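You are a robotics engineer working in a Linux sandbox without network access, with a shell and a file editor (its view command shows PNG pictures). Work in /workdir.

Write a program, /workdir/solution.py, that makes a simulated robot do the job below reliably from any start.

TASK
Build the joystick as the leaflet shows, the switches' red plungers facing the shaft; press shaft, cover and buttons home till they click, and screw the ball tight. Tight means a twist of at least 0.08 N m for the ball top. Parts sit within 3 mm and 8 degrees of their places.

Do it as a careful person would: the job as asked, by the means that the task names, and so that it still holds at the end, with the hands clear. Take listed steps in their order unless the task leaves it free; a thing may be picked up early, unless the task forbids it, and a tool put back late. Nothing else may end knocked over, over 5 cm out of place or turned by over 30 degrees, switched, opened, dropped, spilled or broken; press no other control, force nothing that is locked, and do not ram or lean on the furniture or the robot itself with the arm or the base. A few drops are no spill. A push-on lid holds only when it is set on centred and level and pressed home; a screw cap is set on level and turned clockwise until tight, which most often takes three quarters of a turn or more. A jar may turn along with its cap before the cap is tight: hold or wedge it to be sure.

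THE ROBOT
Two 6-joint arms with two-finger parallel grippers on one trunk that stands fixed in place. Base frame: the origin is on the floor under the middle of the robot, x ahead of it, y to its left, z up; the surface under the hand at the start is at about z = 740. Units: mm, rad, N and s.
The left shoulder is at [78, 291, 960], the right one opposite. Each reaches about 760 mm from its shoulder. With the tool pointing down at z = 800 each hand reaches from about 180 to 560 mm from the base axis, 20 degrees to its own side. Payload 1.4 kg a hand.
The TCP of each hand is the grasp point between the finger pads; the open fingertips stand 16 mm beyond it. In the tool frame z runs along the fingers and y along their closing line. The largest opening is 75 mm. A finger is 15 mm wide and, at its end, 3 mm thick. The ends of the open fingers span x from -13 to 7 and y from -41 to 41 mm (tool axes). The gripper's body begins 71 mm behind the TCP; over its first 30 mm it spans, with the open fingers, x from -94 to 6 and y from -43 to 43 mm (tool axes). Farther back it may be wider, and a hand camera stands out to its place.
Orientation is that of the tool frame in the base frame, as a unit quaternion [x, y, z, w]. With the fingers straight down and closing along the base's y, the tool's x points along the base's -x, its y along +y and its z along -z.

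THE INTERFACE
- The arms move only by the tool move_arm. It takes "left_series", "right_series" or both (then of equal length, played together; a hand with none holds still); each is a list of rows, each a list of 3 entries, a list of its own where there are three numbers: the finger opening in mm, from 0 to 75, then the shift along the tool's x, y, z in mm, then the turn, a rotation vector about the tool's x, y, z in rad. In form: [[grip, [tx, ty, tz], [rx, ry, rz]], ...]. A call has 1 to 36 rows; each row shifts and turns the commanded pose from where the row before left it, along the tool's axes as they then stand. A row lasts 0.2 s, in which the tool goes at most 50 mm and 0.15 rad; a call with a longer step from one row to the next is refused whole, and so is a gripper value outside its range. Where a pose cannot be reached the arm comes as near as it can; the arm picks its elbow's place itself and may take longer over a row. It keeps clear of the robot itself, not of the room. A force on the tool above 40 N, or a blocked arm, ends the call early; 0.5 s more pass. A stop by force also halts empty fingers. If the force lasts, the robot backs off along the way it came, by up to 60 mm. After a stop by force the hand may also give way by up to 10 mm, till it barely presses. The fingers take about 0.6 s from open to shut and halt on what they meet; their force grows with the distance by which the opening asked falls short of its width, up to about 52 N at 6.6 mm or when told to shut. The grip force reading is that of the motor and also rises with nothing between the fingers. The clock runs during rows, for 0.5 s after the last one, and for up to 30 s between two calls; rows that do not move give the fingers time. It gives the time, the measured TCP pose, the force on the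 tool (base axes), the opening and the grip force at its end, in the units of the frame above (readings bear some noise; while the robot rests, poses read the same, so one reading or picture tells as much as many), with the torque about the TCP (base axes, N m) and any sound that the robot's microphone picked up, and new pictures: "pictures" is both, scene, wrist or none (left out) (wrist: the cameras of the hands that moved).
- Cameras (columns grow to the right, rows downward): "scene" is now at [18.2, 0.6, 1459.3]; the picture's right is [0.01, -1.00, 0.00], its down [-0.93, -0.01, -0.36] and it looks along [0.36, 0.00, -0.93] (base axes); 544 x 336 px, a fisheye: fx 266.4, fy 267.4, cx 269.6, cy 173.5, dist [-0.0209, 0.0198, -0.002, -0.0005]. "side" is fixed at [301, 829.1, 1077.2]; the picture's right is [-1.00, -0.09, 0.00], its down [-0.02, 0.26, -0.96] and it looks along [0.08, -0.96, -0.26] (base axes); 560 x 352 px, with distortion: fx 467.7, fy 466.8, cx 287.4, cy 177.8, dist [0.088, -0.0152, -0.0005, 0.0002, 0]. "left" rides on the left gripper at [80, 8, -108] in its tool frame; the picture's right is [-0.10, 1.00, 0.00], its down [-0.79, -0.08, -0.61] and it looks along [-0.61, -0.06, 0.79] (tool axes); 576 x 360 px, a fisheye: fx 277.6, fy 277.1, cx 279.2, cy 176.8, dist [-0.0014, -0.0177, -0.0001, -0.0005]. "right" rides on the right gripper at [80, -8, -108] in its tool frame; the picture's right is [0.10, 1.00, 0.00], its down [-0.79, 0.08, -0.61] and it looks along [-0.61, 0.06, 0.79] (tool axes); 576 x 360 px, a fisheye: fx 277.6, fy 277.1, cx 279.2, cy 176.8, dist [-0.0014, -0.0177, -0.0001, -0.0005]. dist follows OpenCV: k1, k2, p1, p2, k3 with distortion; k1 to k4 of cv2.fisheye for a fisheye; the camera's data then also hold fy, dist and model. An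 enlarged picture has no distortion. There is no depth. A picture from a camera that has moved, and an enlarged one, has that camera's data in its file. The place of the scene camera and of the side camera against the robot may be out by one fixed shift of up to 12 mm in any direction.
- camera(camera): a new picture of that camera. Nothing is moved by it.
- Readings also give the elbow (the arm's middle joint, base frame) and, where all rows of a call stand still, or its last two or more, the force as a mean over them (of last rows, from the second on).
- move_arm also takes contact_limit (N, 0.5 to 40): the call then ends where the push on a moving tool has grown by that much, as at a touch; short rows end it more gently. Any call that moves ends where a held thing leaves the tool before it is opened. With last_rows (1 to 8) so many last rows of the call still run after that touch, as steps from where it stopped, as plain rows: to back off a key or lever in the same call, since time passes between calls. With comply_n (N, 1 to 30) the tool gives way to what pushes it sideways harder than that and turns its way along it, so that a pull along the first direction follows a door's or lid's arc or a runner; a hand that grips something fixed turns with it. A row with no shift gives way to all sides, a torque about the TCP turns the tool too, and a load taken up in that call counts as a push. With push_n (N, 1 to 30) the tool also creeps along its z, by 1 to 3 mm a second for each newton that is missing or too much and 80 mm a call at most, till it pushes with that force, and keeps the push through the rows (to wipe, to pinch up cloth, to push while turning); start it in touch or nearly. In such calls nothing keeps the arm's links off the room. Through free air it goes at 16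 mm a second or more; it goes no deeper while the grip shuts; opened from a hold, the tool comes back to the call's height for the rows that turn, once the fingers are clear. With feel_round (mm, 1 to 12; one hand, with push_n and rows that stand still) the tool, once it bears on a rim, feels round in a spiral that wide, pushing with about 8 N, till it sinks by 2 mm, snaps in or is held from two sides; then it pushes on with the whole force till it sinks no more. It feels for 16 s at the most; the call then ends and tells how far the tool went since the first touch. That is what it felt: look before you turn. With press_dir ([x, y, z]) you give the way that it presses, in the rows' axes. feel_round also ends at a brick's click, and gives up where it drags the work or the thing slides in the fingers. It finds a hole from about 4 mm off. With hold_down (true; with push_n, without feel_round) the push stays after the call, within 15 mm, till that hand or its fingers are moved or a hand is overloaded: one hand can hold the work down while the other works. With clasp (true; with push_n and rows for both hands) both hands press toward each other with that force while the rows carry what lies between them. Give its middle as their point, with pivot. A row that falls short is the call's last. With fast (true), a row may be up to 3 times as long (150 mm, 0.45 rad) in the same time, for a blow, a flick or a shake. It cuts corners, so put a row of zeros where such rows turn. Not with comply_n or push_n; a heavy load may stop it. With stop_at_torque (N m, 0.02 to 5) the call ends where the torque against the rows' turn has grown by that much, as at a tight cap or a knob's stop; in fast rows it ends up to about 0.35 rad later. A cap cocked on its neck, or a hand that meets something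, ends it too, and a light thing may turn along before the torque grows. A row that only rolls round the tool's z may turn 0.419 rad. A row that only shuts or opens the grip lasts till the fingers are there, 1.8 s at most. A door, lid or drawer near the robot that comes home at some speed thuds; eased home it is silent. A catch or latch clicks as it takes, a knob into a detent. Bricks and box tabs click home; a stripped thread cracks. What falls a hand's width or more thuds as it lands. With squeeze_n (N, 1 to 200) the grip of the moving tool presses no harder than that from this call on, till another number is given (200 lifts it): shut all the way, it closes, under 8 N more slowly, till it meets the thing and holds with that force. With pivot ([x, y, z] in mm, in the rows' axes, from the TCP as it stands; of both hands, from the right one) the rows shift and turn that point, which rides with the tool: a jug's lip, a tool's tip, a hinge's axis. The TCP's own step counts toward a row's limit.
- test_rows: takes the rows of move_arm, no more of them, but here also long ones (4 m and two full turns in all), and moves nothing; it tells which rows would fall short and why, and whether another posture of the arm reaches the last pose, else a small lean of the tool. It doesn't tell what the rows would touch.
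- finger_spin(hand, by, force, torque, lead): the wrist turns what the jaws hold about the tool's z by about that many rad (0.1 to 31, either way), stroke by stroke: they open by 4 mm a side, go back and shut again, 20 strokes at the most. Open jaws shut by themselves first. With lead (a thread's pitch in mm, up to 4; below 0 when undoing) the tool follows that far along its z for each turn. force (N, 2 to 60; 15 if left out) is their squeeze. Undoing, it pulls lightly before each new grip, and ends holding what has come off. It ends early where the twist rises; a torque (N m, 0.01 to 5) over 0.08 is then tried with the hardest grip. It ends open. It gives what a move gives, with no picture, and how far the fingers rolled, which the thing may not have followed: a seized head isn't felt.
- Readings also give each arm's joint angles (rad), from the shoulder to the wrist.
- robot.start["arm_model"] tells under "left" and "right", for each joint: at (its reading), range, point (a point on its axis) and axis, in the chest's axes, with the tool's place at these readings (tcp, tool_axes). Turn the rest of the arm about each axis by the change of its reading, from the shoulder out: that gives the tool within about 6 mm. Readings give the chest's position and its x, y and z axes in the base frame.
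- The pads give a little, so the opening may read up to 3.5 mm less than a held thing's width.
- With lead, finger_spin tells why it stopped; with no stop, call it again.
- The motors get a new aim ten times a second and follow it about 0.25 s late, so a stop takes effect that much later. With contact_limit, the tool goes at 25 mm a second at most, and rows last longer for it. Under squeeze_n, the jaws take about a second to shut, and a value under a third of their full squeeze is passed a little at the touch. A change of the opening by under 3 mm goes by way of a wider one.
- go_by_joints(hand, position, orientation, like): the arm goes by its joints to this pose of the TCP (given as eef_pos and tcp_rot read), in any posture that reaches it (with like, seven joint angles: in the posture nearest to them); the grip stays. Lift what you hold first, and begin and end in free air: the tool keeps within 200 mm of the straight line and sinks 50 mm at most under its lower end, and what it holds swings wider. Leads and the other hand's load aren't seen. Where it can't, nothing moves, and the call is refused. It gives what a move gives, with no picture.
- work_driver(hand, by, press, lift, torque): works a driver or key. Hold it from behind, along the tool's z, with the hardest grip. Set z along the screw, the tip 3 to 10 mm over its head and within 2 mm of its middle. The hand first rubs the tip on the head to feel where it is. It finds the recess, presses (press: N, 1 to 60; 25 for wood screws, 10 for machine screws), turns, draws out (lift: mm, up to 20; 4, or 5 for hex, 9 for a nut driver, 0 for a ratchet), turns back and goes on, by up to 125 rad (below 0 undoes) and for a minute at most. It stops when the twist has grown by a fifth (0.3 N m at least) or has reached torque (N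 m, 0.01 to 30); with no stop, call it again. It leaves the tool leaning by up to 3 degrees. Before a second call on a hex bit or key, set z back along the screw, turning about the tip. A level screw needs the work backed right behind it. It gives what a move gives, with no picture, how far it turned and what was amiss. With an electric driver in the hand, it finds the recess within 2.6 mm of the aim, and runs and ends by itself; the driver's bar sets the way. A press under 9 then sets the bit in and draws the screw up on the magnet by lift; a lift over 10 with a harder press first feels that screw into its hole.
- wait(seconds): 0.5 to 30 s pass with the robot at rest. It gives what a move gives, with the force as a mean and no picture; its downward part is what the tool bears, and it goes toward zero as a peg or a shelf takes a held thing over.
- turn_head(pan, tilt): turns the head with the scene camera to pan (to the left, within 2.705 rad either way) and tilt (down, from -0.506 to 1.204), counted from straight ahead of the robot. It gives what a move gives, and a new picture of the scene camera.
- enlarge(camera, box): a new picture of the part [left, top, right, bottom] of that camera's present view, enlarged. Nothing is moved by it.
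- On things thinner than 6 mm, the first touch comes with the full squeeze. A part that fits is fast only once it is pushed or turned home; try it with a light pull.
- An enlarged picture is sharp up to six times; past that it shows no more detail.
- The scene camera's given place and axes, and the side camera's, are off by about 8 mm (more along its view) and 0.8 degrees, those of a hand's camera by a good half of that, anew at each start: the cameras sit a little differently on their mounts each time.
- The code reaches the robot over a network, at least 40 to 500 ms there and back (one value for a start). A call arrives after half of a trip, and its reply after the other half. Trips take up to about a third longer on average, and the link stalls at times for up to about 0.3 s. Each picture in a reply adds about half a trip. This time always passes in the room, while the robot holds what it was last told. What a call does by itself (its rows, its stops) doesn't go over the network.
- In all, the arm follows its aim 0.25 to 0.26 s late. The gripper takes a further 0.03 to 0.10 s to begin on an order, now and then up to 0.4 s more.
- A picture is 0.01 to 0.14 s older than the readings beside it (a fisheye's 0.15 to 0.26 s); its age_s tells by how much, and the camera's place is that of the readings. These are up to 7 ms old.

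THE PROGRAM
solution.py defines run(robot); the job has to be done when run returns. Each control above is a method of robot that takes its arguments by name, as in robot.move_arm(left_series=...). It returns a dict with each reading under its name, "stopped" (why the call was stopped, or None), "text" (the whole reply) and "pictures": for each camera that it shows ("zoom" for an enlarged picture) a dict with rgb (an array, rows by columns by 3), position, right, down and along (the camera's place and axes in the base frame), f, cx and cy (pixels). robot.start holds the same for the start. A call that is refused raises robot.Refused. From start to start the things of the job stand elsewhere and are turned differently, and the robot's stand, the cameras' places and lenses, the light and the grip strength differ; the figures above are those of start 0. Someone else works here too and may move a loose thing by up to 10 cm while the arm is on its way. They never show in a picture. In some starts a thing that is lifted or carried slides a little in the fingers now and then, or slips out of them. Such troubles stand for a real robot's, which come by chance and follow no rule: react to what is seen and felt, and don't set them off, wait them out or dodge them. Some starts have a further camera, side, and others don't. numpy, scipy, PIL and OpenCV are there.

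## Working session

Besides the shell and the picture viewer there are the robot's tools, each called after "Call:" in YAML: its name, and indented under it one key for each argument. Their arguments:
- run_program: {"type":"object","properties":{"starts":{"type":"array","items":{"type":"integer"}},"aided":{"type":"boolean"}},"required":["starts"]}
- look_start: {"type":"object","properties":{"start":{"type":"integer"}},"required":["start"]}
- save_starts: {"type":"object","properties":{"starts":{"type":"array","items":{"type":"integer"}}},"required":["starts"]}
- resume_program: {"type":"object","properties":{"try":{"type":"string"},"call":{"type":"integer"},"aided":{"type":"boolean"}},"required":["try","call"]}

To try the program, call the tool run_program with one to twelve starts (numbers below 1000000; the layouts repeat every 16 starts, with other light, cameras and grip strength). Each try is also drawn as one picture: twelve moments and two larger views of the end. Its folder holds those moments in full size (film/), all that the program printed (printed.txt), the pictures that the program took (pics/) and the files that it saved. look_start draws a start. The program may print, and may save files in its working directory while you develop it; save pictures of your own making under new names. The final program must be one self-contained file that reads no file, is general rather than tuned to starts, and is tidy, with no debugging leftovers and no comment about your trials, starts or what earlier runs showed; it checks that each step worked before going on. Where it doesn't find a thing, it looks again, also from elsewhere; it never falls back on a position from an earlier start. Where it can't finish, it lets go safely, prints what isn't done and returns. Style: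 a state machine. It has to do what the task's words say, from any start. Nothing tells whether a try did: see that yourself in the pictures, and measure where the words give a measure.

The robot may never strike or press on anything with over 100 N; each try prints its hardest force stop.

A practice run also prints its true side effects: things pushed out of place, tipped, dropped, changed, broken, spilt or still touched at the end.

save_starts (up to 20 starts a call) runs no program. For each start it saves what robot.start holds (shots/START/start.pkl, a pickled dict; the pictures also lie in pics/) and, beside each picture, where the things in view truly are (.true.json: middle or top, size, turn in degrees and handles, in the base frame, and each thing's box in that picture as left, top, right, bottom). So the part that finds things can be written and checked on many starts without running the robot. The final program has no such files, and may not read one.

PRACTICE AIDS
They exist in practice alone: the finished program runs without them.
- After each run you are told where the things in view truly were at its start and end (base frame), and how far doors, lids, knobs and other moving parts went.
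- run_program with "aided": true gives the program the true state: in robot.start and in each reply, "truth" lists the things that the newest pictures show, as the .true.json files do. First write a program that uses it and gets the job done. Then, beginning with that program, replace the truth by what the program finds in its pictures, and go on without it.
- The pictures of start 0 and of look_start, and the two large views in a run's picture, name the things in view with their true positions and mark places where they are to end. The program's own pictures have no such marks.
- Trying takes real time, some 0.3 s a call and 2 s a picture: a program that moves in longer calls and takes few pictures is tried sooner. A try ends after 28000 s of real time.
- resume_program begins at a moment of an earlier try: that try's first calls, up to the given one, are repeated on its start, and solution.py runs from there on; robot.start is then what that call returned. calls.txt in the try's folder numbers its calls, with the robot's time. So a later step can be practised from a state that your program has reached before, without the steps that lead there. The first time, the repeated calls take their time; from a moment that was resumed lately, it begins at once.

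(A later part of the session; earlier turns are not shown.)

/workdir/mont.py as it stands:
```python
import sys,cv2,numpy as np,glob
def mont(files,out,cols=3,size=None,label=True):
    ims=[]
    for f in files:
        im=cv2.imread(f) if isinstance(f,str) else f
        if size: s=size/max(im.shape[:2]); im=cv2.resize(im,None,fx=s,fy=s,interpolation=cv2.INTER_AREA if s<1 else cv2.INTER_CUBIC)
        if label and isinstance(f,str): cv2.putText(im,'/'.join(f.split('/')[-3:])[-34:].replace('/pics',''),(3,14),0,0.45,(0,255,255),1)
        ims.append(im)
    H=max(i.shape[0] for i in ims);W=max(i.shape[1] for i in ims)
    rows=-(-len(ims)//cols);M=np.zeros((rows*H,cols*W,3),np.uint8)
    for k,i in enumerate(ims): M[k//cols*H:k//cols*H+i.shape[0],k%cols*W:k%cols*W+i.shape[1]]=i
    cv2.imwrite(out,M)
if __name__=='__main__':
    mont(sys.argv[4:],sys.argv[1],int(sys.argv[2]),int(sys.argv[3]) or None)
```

```bash
cd /workdir && ls && wc -l src/*.py *.py
```

```text
an1.py
an2.py
cal1.py
cal2.pkl
cal2.py
cal3.pkl
cal3.py
cal4.py
cal5.py
cal6.pkl
cal6.py
dev.py
dev0.py
dump.py
exp_arm.py
kin.py
kin0.py
lib0.py
lib1.py
mont.py
pics
runs
shots
solution.py
src
start0
  200 src/a_geom.py
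   74 src/b_kin.py
  112 src/c_parts.py
  140 src/d_vision.py
   11 an1.py
    4 an2.py
   19 cal1.py
   30 cal2.py
   18 cal3.py
   24 cal4.py
   49 cal5.py
   14 cal6.py
   15 dev.py
   75 dev0.py
   10 dump.py
   27 exp_arm.py
   25 kin.py
   20 kin0.py
   34 lib0.py
   72 lib1.py
   14 mont.py
  332 solution.py
 1319 total
```

```bash
cd /workdir && cat src/a_geom.py src/b_kin.py src/c_parts.py
```

```text
import math
from dataclasses import dataclass, field

import cv2
import numpy as np
from scipy.spatial import ConvexHull
from scipy.spatial.transform import Rotation

# ----------------------------------------------------------------------------
# Poses: 4 x 4 matrices, lengths in mm, angles in rad
# ----------------------------------------------------------------------------

UP = np.array([0.0, 0.0, 1.0])


def rot(vector):
    return cv2.Rodrigues(np.asarray(vector, float))[0]


def rotvec(matrix):
    return Rotation.from_matrix(matrix).as_rotvec()


def pose(position=(0, 0, 0), matrix=None, yaw=0.0):
    out = np.eye(4)
    out[:3, :3] = rot(UP * yaw) if matrix is None else matrix
    out[:3, 3] = position
    return out


def inverse(p):
    return pose(-p[:3, :3].T @ p[:3, 3], p[:3, :3].T)


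def apply(p, points):
    return np.asarray(points, float) @ p[:3, :3].T + p[:3, 3]


def shifted(p, by):
    return pose(p[:3, 3] + by, p[:3, :3])


def nudged(p, step):
    """The pose shifted by step[:3] and turned about its own origin by step[3:]."""
    return pose(p[:3, 3] + step[:3], rot(step[3:]) @ p[:3, :3])


def difference(a, b):
    """The step that nudges pose b into pose a."""
    return np.r_[a[:3, 3] - b[:3, 3], rotvec(a[:3, :3] @ b[:3, :3].T)]


def heading(p):
    return math.atan2(p[1, 0] - p[0, 1], p[0, 0] + p[1, 1])


def lean(p):
    return math.acos(np.clip(p[2, 2], -1, 1))


def wrap(angle, period=2 * math.pi):
    return (angle + period / 2) % period - period / 2


def swing(a, b):
    """The least rotation that turns direction a into direction b."""
    axis = np.cross(a, b)
    size = np.linalg.norm(axis)
    return rot(axis * math.atan2(size, np.dot(a, b)) / max(size, 1e-12))


def norm(v):
    return float(np.linalg.norm(v))


# ----------------------------------------------------------------------------
# Shapes: the edges that a camera sees of a thing, and the solids that hide them
# ----------------------------------------------------------------------------


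def circle(radius, centre=(0, 0), count=24):
    a = np.arange(count) * 2 * math.pi / count
    return np.c_[np.cos(a), np.sin(a)] * radius + centre


def rectangle(width, depth, centre=(0, 0), corner=0.0):
    points = []
    for k, (sx, sy) in enumerate([(1, 1), (-1, 1), (-1, -1), (1, -1)]):
        for a in np.linspace(0, math.pi / 2, 5 if corner else 1) + k * math.pi / 2:
            points.append([sx * (width / 2 - corner) + corner * math.cos(a),
                           sy * (depth / 2 - corner) + corner * math.sin(a)])
    return np.array(points) + centre


def at_height(outline, z):
    return np.c_[outline, np.full(len(outline), float(z))]


def hull(points):
    """The planes (outward normal, offset) round these points."""
    return np.unique(ConvexHull(points).equations.round(5), axis=0)


def hidden(points, eye, solids, skin=0.25):
    """Which points have one of the convex solids between them and the eye."""
    out = np.zeros(len(points), bool)
    rays = eye - points
    for planes in solids:
        depth = points @ planes[:, :3].T + planes[:, 3] + skin
        rate = rays @ planes[:, :3].T
        rate[np.abs(rate) < 1e-9] = 1e-9
        cross = -depth / rate
        enter = np.where(rate < 0, cross, 0).max(1)
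        leave = np.where(rate > 0, cross, 1).min(1)
        out |= np.maximum(enter, 0) < np.minimum(leave, 1)
    return out


class Shape:
    def __init__(self, spacing):
        self.spacing = spacing
        self.points = np.zeros((0, 3))
        self.tangents = np.zeros((0, 3))
        self.cones = []
        self.balls = []
        self.solids = []

    def line(self, a, b):
        a, b = np.array(a, float), np.array(b, float)
        count = max(1, round(norm(b - a) / self.spacing))
        along = (np.arange(count)[:, None] + 0.5) / count
        self.points = np.r_[self.points, a + along * (b - a)]
        self.tangents = np.r_[self.tangents, np.tile((b - a) / norm(b - a), (count, 1))]

    def loop(self, outline, z):
        corners = at_height(outline, z)
        for a, b in zip(corners, np.roll(corners, -1, 0)):
            self.line(a, b)

    def ring(self, radius, z, centre=(0, 0)):
        unit = circle(1, count=max(10, round(2 * math.pi * radius / self.spacing)))
        self.points = np.r_[self.points, at_height(unit * radius + centre, z)]
        self.tangents = np.r_[self.tangents, at_height(unit[:, ::-1] * [-1, 1], 0)]

    def solid(self, outline, bottom, top):
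        self.solids.append(hull(np.r_[at_height(outline, bottom), at_height(outline, top)]))

    def block(self, width, depth, bottom, top, centre=(0, 0), corner=0.0, foot=True):
        outline = rectangle(width, depth, centre, corner)
        self.solid(outline, bottom, top)
        self.loop(outline, top)
        if foot:
            self.loop(outline, bottom)
        for x, y in rectangle(width - 2 * corner, depth - 2 * corner, centre):
            self.cones.append((x, y, corner, bottom, corner, top))

    def cone(self, low, high, centre=(0, 0), rims=(True, True)):
        """A piece of a turned part from (radius, z) low to (radius, z) high."""
        self.cones.append((*centre, *low, *high))
        self.solids.append(hull(np.concatenate(
            [at_height(circle(r, centre, 20), z) for r, z in (low, high)])))
        for (r, z), drawn in zip((low, high), rims):
            if drawn:
                self.ring(r, z, centre)

    def add(self, other, place, edges=True):
        back = inverse(place)
        self.solids += [planes @ back for planes in other.solids]
        if edges:
            self.points = np.r_[self.points, apply(place, other.points)]
            self.tangents = np.r_[self.tangents, other.tangents @ place[:3, :3].T]
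            for x, y, r0, z0, r1, z1 in other.cones:
                x, y, z = apply(place, [x, y, 0])
                self.cones.append((x, y, r0, z0 + z, r1, z1 + z))
        return self

    def edges(self, eye):
        """Points and directions of all edges and outlines for an eye there."""
        points, tangents = [self.points], [self.tangents]
        for x, y, r0, z0, r1, z1 in self.cones:
            reach = math.hypot(eye[0] - x, eye[1] - y)
            ratio = (r0 + (r1 - r0) * (eye[2] - z0) / (z1 - z0)) / max(reach, 1e-6)
            if abs(ratio) >= 1:
                continue
            count = max(1, round((z1 - z0) / self.spacing))
            along = (np.arange(count)[:, None] + 0.5) / count
            for side in (1, -1) if r0 + r1 else (1,):
                a = math.atan2(eye[1] - y, eye[0] - x) + side * math.acos(ratio)
                low = np.array([x + r0 * math.cos(a), y + r0 * math.sin(a), z0])
                run = np.array([x + r1 * math.cos(a), y + r1 * math.sin(a), z1]) - low
                points.append(low + along * run)
                tangents.append(np.tile(run / norm(run), (count, 1)))
        for centre, radius in self.balls:
            away = norm(eye - centre)
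            frame = swing(UP, (eye - centre) / away)
            unit = circle(1, count=round(2 * math.pi * radius / self.spacing))
            rim = radius * math.sqrt(max(1 - (radius / away) ** 2, 0))
            points.append(centre + at_height(unit * rim, radius ** 2 / away) @ frame.T)
            tangents.append(at_height(unit[:, ::-1] * [-1, 1], 0) @ frame.T)
        return np.concatenate(points), np.concatenate(tangents)
# ----------------------------------------------------------------------------
# Arm geometry. Joints: swivel, shoulder, elbow, wrist pitch, wrist side, roll
# ----------------------------------------------------------------------------

SIDES = {"left": 1, "right": -1}
UPPER_ARM, FOREARM, WRIST = 264.0, (245.0, 60.0), 74.0
WRIST_TO_TCP = np.array([44.0, 0.0, 166.3])
FLIP = np.diag([-1.0, 1.0, -1.0])
JOINT_LOW = np.array([-2.5, -1.53, 0.30, -1.535, -1.5, -2.059])
JOINT_HIGH = np.array([2.5, 2.05, 3.05, 1.535, 1.5, 2.059])


def swivel_point(side):
    return np.array([60.0, 300.0 * side, 960.0])


def chain(side, q):
    """The tool's pose, and a point on each joint's axis with that axis."""
    swivel = rot(UP * q[0])
    across = swivel[:, 1]
    shoulder = swivel_point(side) + 20 * swivel[:, 0]
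    elbow = shoulder + rot(across * q[1]) @ UP * UPPER_ARM
    fore = rot(across * (q[1] + q[2] - math.pi / 2)) @ swivel
    pitch = elbow + fore @ [FOREARM[0], 0, FOREARM[1]]
    link = rot(across * (q[1] + q[2] + q[3] - math.pi)) @ swivel
    wrist = pitch - link[:, 2] * WRIST
    hand = link @ rot([q[4], 0, 0])
    tool = hand @ rot(UP * q[5]) @ FLIP
    points = np.array([swivel_point(side), shoulder, elbow, pitch, wrist, wrist])
    axes = np.array([UP, across, across, across, link[:, 0], hand[:, 2]])
    return pose(wrist + tool @ WRIST_TO_TCP, tool), points, axes


def forward(side, q):
    return chain(side, q)[0]


def jacobian(side, q):
    tool, points, axes = chain(side, q)
    return np.r_[np.cross(axes, tool[:3, 3] - points).T, axes.T]


def joints_for(side, tool):
    """The elbow-up joint angles of a tool pose, or None if it is too far away."""
    wrist = tool[:3, 3] - tool[:3, :3] @ WRIST_TO_TCP - swivel_point(side)
    swivel = math.atan2(wrist[1], wrist[0])
    m = rot(-UP * swivel) @ tool[:3, :3] @ FLIP
    pitch = math.atan2(m[0, 2], m[2, 2])
    out = math.hypot(wrist[0], wrist[1]) - 20 + WRIST * math.sin(pitch)
    up = wrist[2] + WRIST * math.cos(pitch)
    fore = math.hypot(*FOREARM)
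    cosine = (out ** 2 + up ** 2 - UPPER_ARM ** 2 - fore ** 2) / (2 * UPPER_ARM * fore)
    if abs(cosine) >= 1:
        return None
    bend = math.acos(cosine)
    shoulder = math.atan2(out, up) - math.atan2(fore * math.sin(bend), UPPER_ARM + fore * cosine)
    elbow = bend + math.atan2(FOREARM[1], FOREARM[0])
    return np.array([swivel, shoulder, elbow, pitch + math.pi - shoulder - elbow,
                     -math.asin(m[1, 2]), math.atan2(m[1, 0], m[1, 1])])


def hand_down(position, yaw=0.0, tilt=0.0):
    """Fingers down, the camera looking along yaw; tilt leans the fingertips that way."""
    return pose(position, rot(UP * yaw) @ rot([0, -tilt, 0]) @ FLIP)


def read_joints(hand, reply):
    """Joint angles from a reply, sharpened by the finer reading of the TCP's place."""
    side = SIDES[hand]
    a = reply[hand + "_joint angles"]
    q = np.array([-side * a[0], a[1], a[3], a[4], side * (a[5] - math.pi / 2), side * a[6]])
    lever = jacobian(side, q)[:3]
    miss = np.array(reply[hand + "_eef_pos"]) - forward(side, q)[:3, 3]
    return q + lever.T @ np.linalg.solve(lever @ lever.T + np.eye(3) * 150 ** 2, miss)
# ----------------------------------------------------------------------------
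# The parts, each in a frame at the middle of its underside
# ----------------------------------------------------------------------------

TABLE = 740.0
AXIS = (0.0, 16.0)
BUTTON_HOLES = [(22.0, -44.0), (-22.0, -44.0)]
PLATE_TOP, PEDESTAL_TOP, PIN_TOP, SOCKET_TOP = 12.0, 23.0, 32.5, 23.5
COVER_TOP, BOSS_TOP = 34.0, 49.0
SHAFT_IN_HOLDER = pose([-27, 0, 6])
SWITCH_SEATS = [pose([*AXIS, 0], yaw=k * math.pi / 2) @ pose([0, -25, PEDESTAL_TOP])
                for k in range(4)]


def base_shape():
    shape = Shape(2.0)
    shape.block(96, 132, 3.3, 10.3, corner=8)
    shape.solid(rectangle(94, 130, corner=7), 10.3, PLATE_TOP)
    shape.loop(rectangle(59.8, 27.8, (0, -44)), 12.9)
    for hole in BUTTON_HOLES:
        shape.ring(5.8, 13.7, hole)
    shape.block(22.6, 22.6, PLATE_TOP, SOCKET_TOP, AXIS, foot=False)
    shape.loop(rectangle(13.6, 13.6, AXIS), SOCKET_TOP)
    pedestal = Shape(1.5)
    pedestal.block(28.05, 16.05, PLATE_TOP - PEDESTAL_TOP, 0)
    for pin in [(10, 4), (-10, -4)]:
        pedestal.cone((1.48, 0), (1.48, 7.6), pin, rims=(False, False))
    for seat in SWITCH_SEATS:
        shape.add(pedestal, seat)
    return shape


def switch_shape():
    """The plunger points along y."""
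    shape = Shape(1.0)
    shape.block(28, 16, 0, 10, corner=1.6)
    for hole in [(10, 4), (-10, -4)]:
        shape.ring(1.73, 10, hole)
    shape.loop(rectangle(6.1, 5.1, (0, 5.5)), 10)
    shape.block(5.7, 4.2, 2.2, 8, (0, 10.1))
    shape.spacing = 2.0
    for y in (3.2, -3.2):
        shape.block(5.8, 0.8, 2, 8, (-16.9, y))
    shape.spacing = 1.0
    return shape


def shaft_shape():
    shape = Shape(1.5)
    shape.block(10, 10, 0, 10)
    shape.cone((4.9, 10), (4.9, 80), rims=(False, True))
    shape.cone((2.9, 81), (2.9, 89), rims=(False, False))
    return shape


def holder_shape():
    shape = Shape(2.0)
    shape.block(100, 44, 0, 4.6, corner=4)
    shape.block(23.1, 23.1, 4.6, 16.6, SHAFT_IN_HOLDER[:2, 3])
    shape.loop(rectangle(13, 13, SHAFT_IN_HOLDER[:2, 3]), 16.6)
    return shape


def ring_shape():
    shape = Shape(1.0)
    shape.cone((11.5, 0), (11.5, 12))
    shape.ring(6.5, 12)
    return shape


def cover_shape():
    shape = Shape(2.5)
    shape.block(96, 132, 0, COVER_TOP, corner=8)
    shape.spacing = 1.5
    shape.cone((21.9, COVER_TOP), (21.9, BOSS_TOP), AXIS)
    shape.ring(9.9, BOSS_TOP, AXIS)
    for hole in BUTTON_HOLES:
        shape.ring(12.2, COVER_TOP, hole)
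    arrow = np.array([[-4.5, 28], [4.5, 28], [0, 36.3]])
    for k in range(4):
        shape.loop(arrow @ rot(UP * k * math.pi / 2)[:2, :2] + AXIS, COVER_TOP)
    return shape


def button_shape():
    shape = Shape(1.0)
    shape.cone((11.85, 0), (11.85, 17.5))
    shape.cone((14.5, 17.5), (14.5, 21), rims=(True, False))
    shape.cone((10.9, 22), (10.9, 27.2), rims=(False, True))
    return shape


def sleeve_shape():
    shape = Shape(1.0)
    shape.cone((19, 0), (19, 2.6))
    shape.cone((8.5, 2.6), (8.5, 31.4))
    shape.ring(5.25, 31.4)
    return shape


def ball_shape():
    shape = Shape(1.0)
    shape.balls.append((np.array([0, 0, 16.0]), 17.0))
    shape.solids.append(hull(np.concatenate(
        [at_height(circle(16.6 * math.cos(a), count=12), 16 + 16.6 * math.sin(a))
         for a in np.linspace(-1.2, 1.3, 6)])))
    return shape


SHAPES = {"base": base_shape(), "switch": switch_shape(), "shaft": shaft_shape(),
          "holder": holder_shape(), "ring": ring_shape(), "cover": cover_shape(),
          "button": button_shape(), "sleeve": sleeve_shape(), "ball": ball_shape()}
```

```bash
cd /workdir && cat src/d_vision.py dev.py exp_arm.py
```

```text
# ----------------------------------------------------------------------------
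# Vision: fitting the edges of a shape to an enlarged picture
# ----------------------------------------------------------------------------


@dataclass
class Fit:
    pose: np.ndarray
    score: float = 0.0
    count: int = 0
    information: np.ndarray = field(default_factory=lambda: np.zeros((6, 6)))


def camera_pose(data):
    u, _, vt = np.linalg.svd(np.c_[data["right"], data["down"], data["along"]])
    return pose(data["position"], u @ vt)


def sample(image, where):
    where = where.astype(np.float32)
    return cv2.remap(image, where[..., 0], where[..., 1], cv2.INTER_LINEAR,
                     borderMode=cv2.BORDER_REPLICATE)


class Picture:
    """An enlarged picture. All poses in here are in the camera's frame."""

    def __init__(self, data, blockers=()):
        self.rgb = np.ascontiguousarray(data["rgb"])
        self.focal = data["f"]
        self.centre = np.array([data["cx"], data["cy"]])
        self.size = np.array(self.rgb.shape[1::-1])
        self.read = camera_pose(data)
        self.blockers = list(blockers)
        self.tone = cv2.GaussianBlur(np.log(self.rgb.astype(np.float32) + 25), (0, 0), 0.9)
        grain = np.median(np.linalg.norm(self.tone[2:] - self.tone[:-2], axis=2))
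        self.faint = max(0.025, 2.2 * float(grain))
        self.edge_maps = {}

    def pixels(self, points):
        return points[..., :2] / np.maximum(points[..., 2:], 1) * self.focal + self.centre

    def inside(self, pixels, border=3):
        return ((pixels > border) & (pixels < self.size - 1 - border)).all(-1)

    def visible_edges(self, shape, at, framed=True):
        """Edge points of the shape (in its frame) and their normals in the picture."""
        eye = inverse(at)[:3, 3]
        points, tangents = shape.edges(eye)
        keep = ~hidden(points, eye, shape.solids)
        seen = apply(at, points)
        keep &= ~hidden(seen, np.zeros(3), self.blockers, skin=0) & (seen[:, 2] > 30)
        if framed:
            keep &= self.inside(self.pixels(seen))
        seen = seen[keep]
        run = self.pixels(seen + 0.1 * tangents[keep] @ at[:3, :3].T) - self.pixels(seen)
        run /= np.linalg.norm(run, axis=1, keepdims=True) + 1e-9
        return points[keep], run[:, ::-1] * [-1, 1]

    def nearest_edges(self, pixels, normals, reach):
        """Offset along each normal to the likeliest edge, and that edge's strength."""
        steps = np.arange(-math.ceil(reach) - 2, math.ceil(reach) + 3.0)
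        across = pixels[:, None] + steps[:, None] * normals[:, None]
        along = normals[:, None, ::-1] * [1.5, -1.5]
        profile = sum(sample(self.tone, across + k * along) for k in (-1, 0, 1)) / 3
        slope = np.linalg.norm(profile[:, 2:] - profile[:, :-2], axis=2)
        before, here, after = slope[:, :-2], slope[:, 1:-1], slope[:, 2:]
        steps = steps[2:-2]
        merit = np.sqrt(np.minimum(here, 0.5)) * np.exp(-0.5 * (steps / (0.6 * reach)) ** 2)
        merit *= (here >= before) & (here > after)
        best = np.arange(len(pixels)), merit.argmax(1)
        a, b, c = before[best], here[best], after[best]
        offset = steps[best[1]] + np.clip(0.5 * (a - c) / (a - 2 * b + c - 1e-9), -0.5, 0.5)
        return offset, b * (merit[best] > 0)

    def refine(self, shape, start, expected, spread, reaches=(8, 6, 4, 3, 2, 2)):
        """Least-squares pose, held to the expected one by its covariance `spread`."""
        fit = Fit(start)
        prior = np.linalg.inv(spread)
        for reach in reaches:
            points, normals = self.visible_edges(shape, fit.pose)
            if len(points) < 15:
                return Fit(start)
            seen = apply(fit.pose, points)
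            offset, strength = self.nearest_edges(self.pixels(seen), normals, reach)
            pull = np.c_[normals, -(normals * seen[:, :2]).sum(1) / seen[:, 2]]
            pull *= self.focal / seen[:, 2:]
            slopes = np.c_[pull, np.cross(seen - fit.pose[:3, 3], pull)]
            weight = np.clip((strength / self.faint - 1) / 3, 0, 1)
            weight *= (2 / reach) ** 2 / (1 + (offset / (0.35 * reach)) ** 2) ** 2
            information = slopes.T @ (slopes * weight[:, None])
            step = np.linalg.solve(information + prior, slopes.T @ (weight * offset)
                                   + prior @ difference(expected, fit.pose))
            good = (np.abs(offset - slopes @ step) < 1.2) & (strength > 1.3 * self.faint)
            fit = Fit(nudged(fit.pose, step), float(good.mean()), len(points), information)
        return fit

    def edge_map(self, blur):
        """Edge strength in eight directions, widened by `blur` pixels."""
        if blur not in self.edge_maps:
            dx, dy = (cv2.Sobel(self.tone, cv2.CV_32F, *d) / 4 for d in ((1, 0), (0, 1)))
            layers = []
            for a in np.arange(8) * math.pi / 8:
                along = np.linalg.norm(dx * math.cos(a) + dy * math.sin(a), axis=2)
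                across = np.linalg.norm(dy * math.cos(a) - dx * math.sin(a), axis=2)
                layer = np.clip((along - across - self.faint / 2) / (5 * self.faint), 0, 1)
                layer = cv2.dilate(np.sqrt(layer), np.ones((blur, blur), np.uint8))
                layers.append(cv2.GaussianBlur(layer, (0, 0), blur / 2))
            self.edge_maps[blur] = np.array(layers)
        return self.edge_maps[blur]

    def search(self, shape, starts, expected_spread, shift, up, tries=4):
        """The best fit among the start poses, each tried over a level patch of +-shift mm."""
        scale = self.focal / starts[0][2, 3]
        stride = max(2.5 / scale, shift / 14)
        maps = self.edge_map(2 * round(stride * scale / 2) + 1)
        line = np.arange(-round(shift / stride), round(shift / stride) + 1) * stride
        grid = np.array([[x, y, 0] for x in line for y in line]) @ swing(UP, up).T
        found = []
        for start in starts:
            points, normals = self.visible_edges(shape, start, framed=False)
            every = slice(None, None, max(1, len(points) // 160))
            layer = np.round(np.arctan2(*normals[every].T[::-1]) * 8 / math.pi).astype(int) % 8
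            pixels = self.pixels(apply(start, points[every]) + grid[:, None])
            framed = self.inside(pixels)
            x, y = np.clip(pixels.round().astype(int), 0, self.size - 1).transpose(2, 0, 1)
            merit = (maps[layer, y, x] * framed).sum(1) / (framed.sum(1) + 15)
            for _ in range(2):
                best = merit.argmax()
                found.append((merit[best], shifted(start, grid[best])))
                merit[np.linalg.norm(grid - grid[best], axis=1) < 2.5 * stride] = 0
        found.sort(key=lambda item: -item[0])
        fits = [self.refine(shape, start, start, expected_spread) for _, start in found[:tries]]
        return max(fits, key=lambda fit: fit.score * fit.count / (fit.count + 30))


def spread_of(frame, shift, turn):
    """A pose covariance from deviations along and about the axes of a frame."""
    basis = np.kron(np.eye(2), frame[:3, :3])
    return basis @ np.diag(np.r_[shift, turn].astype(float) ** 2) @ basis.T
import glob,pickle,time,json,os,sys
for _f in sorted(glob.glob('/workdir/src/[a-z]_*.py')): exec(compile(open(_f).read(),_f,'exec'))
np.set_printoptions(precision=2,suppress=True,linewidth=170)
from mont import mont
DEG=np.array([1,1,1,57.3,57.3,57.3])
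def draw(pic,items,gain=1.5):
    im=np.clip(255*(pic.rgb[...,::-1]/255.)**(1/gain),0,255).astype(np.uint8).copy()
    for k,(sh,T) in enumerate(items):
        P,_=pic.visible_edges(sh,T)
        for x,y in pic.pixels(apply(T,P)): cv2.circle(im,(int(x*16),int(y*16)),12,[(0,255,255),(255,0,255),(0,255,0)][k%3],-1,cv2.LINE_AA,4)
    return im
def truth_pose(t):
    y=np.radians(t['yaw']);c=np.array(t['centre'],float);c[2]=t['foot_top_z'][0]
    if t['name']=='micro switch': return pose(c,yaw=y+np.pi)@pose([2.9,-2.1,0])
    return pose(c,yaw=y)
import pickle,time
np.set_printoptions(precision=2,suppress=True,linewidth=170)
BAND=np.array([6,16,11,8,11,8])*1e-3
class XArm:
    def __init__(s,robot,h):
        s.r=robot;s.h=h;s.side=SIDES[h];s.q=read_joints(h,robot.start);s.cmd=s.q.copy();s.g=75;s.last=robot.start;s.log=[]
    def play(s,qs,g=None,**kw):
        s.g=s.g if g is None else g
        rows=[];T=forward(s.side,s.cmd)
        for q in qs:
            N=forward(s.side,q);d=inverse(T)@N;rows.append([s.g,d[:3,3].tolist(),rotvec(d[:3,:3]).tolist()]);T=N
        r=s.r.move_arm(**{s.h+'_series':rows},**kw);s.cmd=np.array(qs[-1]);s.q=read_joints(s.h,r);s.last=r
        if r['stopped'] or 'out of reach' in r['text']: print(r['stopped'],[l for l in r['text'].split('\n') if 'reach' in l])
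        s.log.append((np.array(qs),s.q.copy(),r[s.h+'_wrist_force'],r[s.h+'_torque']))
        return r
    def line(s,T,step=40):
        A=forward(s.side,s.cmd);d=difference(T,A);n=int(max(1,np.ceil(norm(d[:3])/step),np.ceil(norm(d[3:])/0.13)))
        return [joints_for(s.side,nudged(A,d*(i+1)/n)) for i in range(n)]
    def go(s,T,step=40,hold=1,**kw):
        qs=s.line(T,step);return s.play(qs+qs[-1:]*hold,**kw)
    def zoom(s,P,w):
        R=forward(s.side,s.q);k=s.side
        C=R@pose([80,8*k,-108],np.array([[-0.1*k,0.995,0],[-0.786,-0.079*k,-0.612],[-0.609,-0.061*k,0.791]]).T)
        c=apply(inverse(C),P);r=np.hypot(*c[:2]);u,v=np.array([279,177])+277*c[:2]/r*np.arctan2(r,c[2])
        u=int(np.clip(u,w,575-w));v=int(np.clip(v,w,359-w))
        return s.r.enlarge(camera=s.h,box=[u-w,v-w,u+w,v+w])['pictures']['zoom']
def save(n,p): cv2.imwrite(n, p['rgb'][...,::-1])
```

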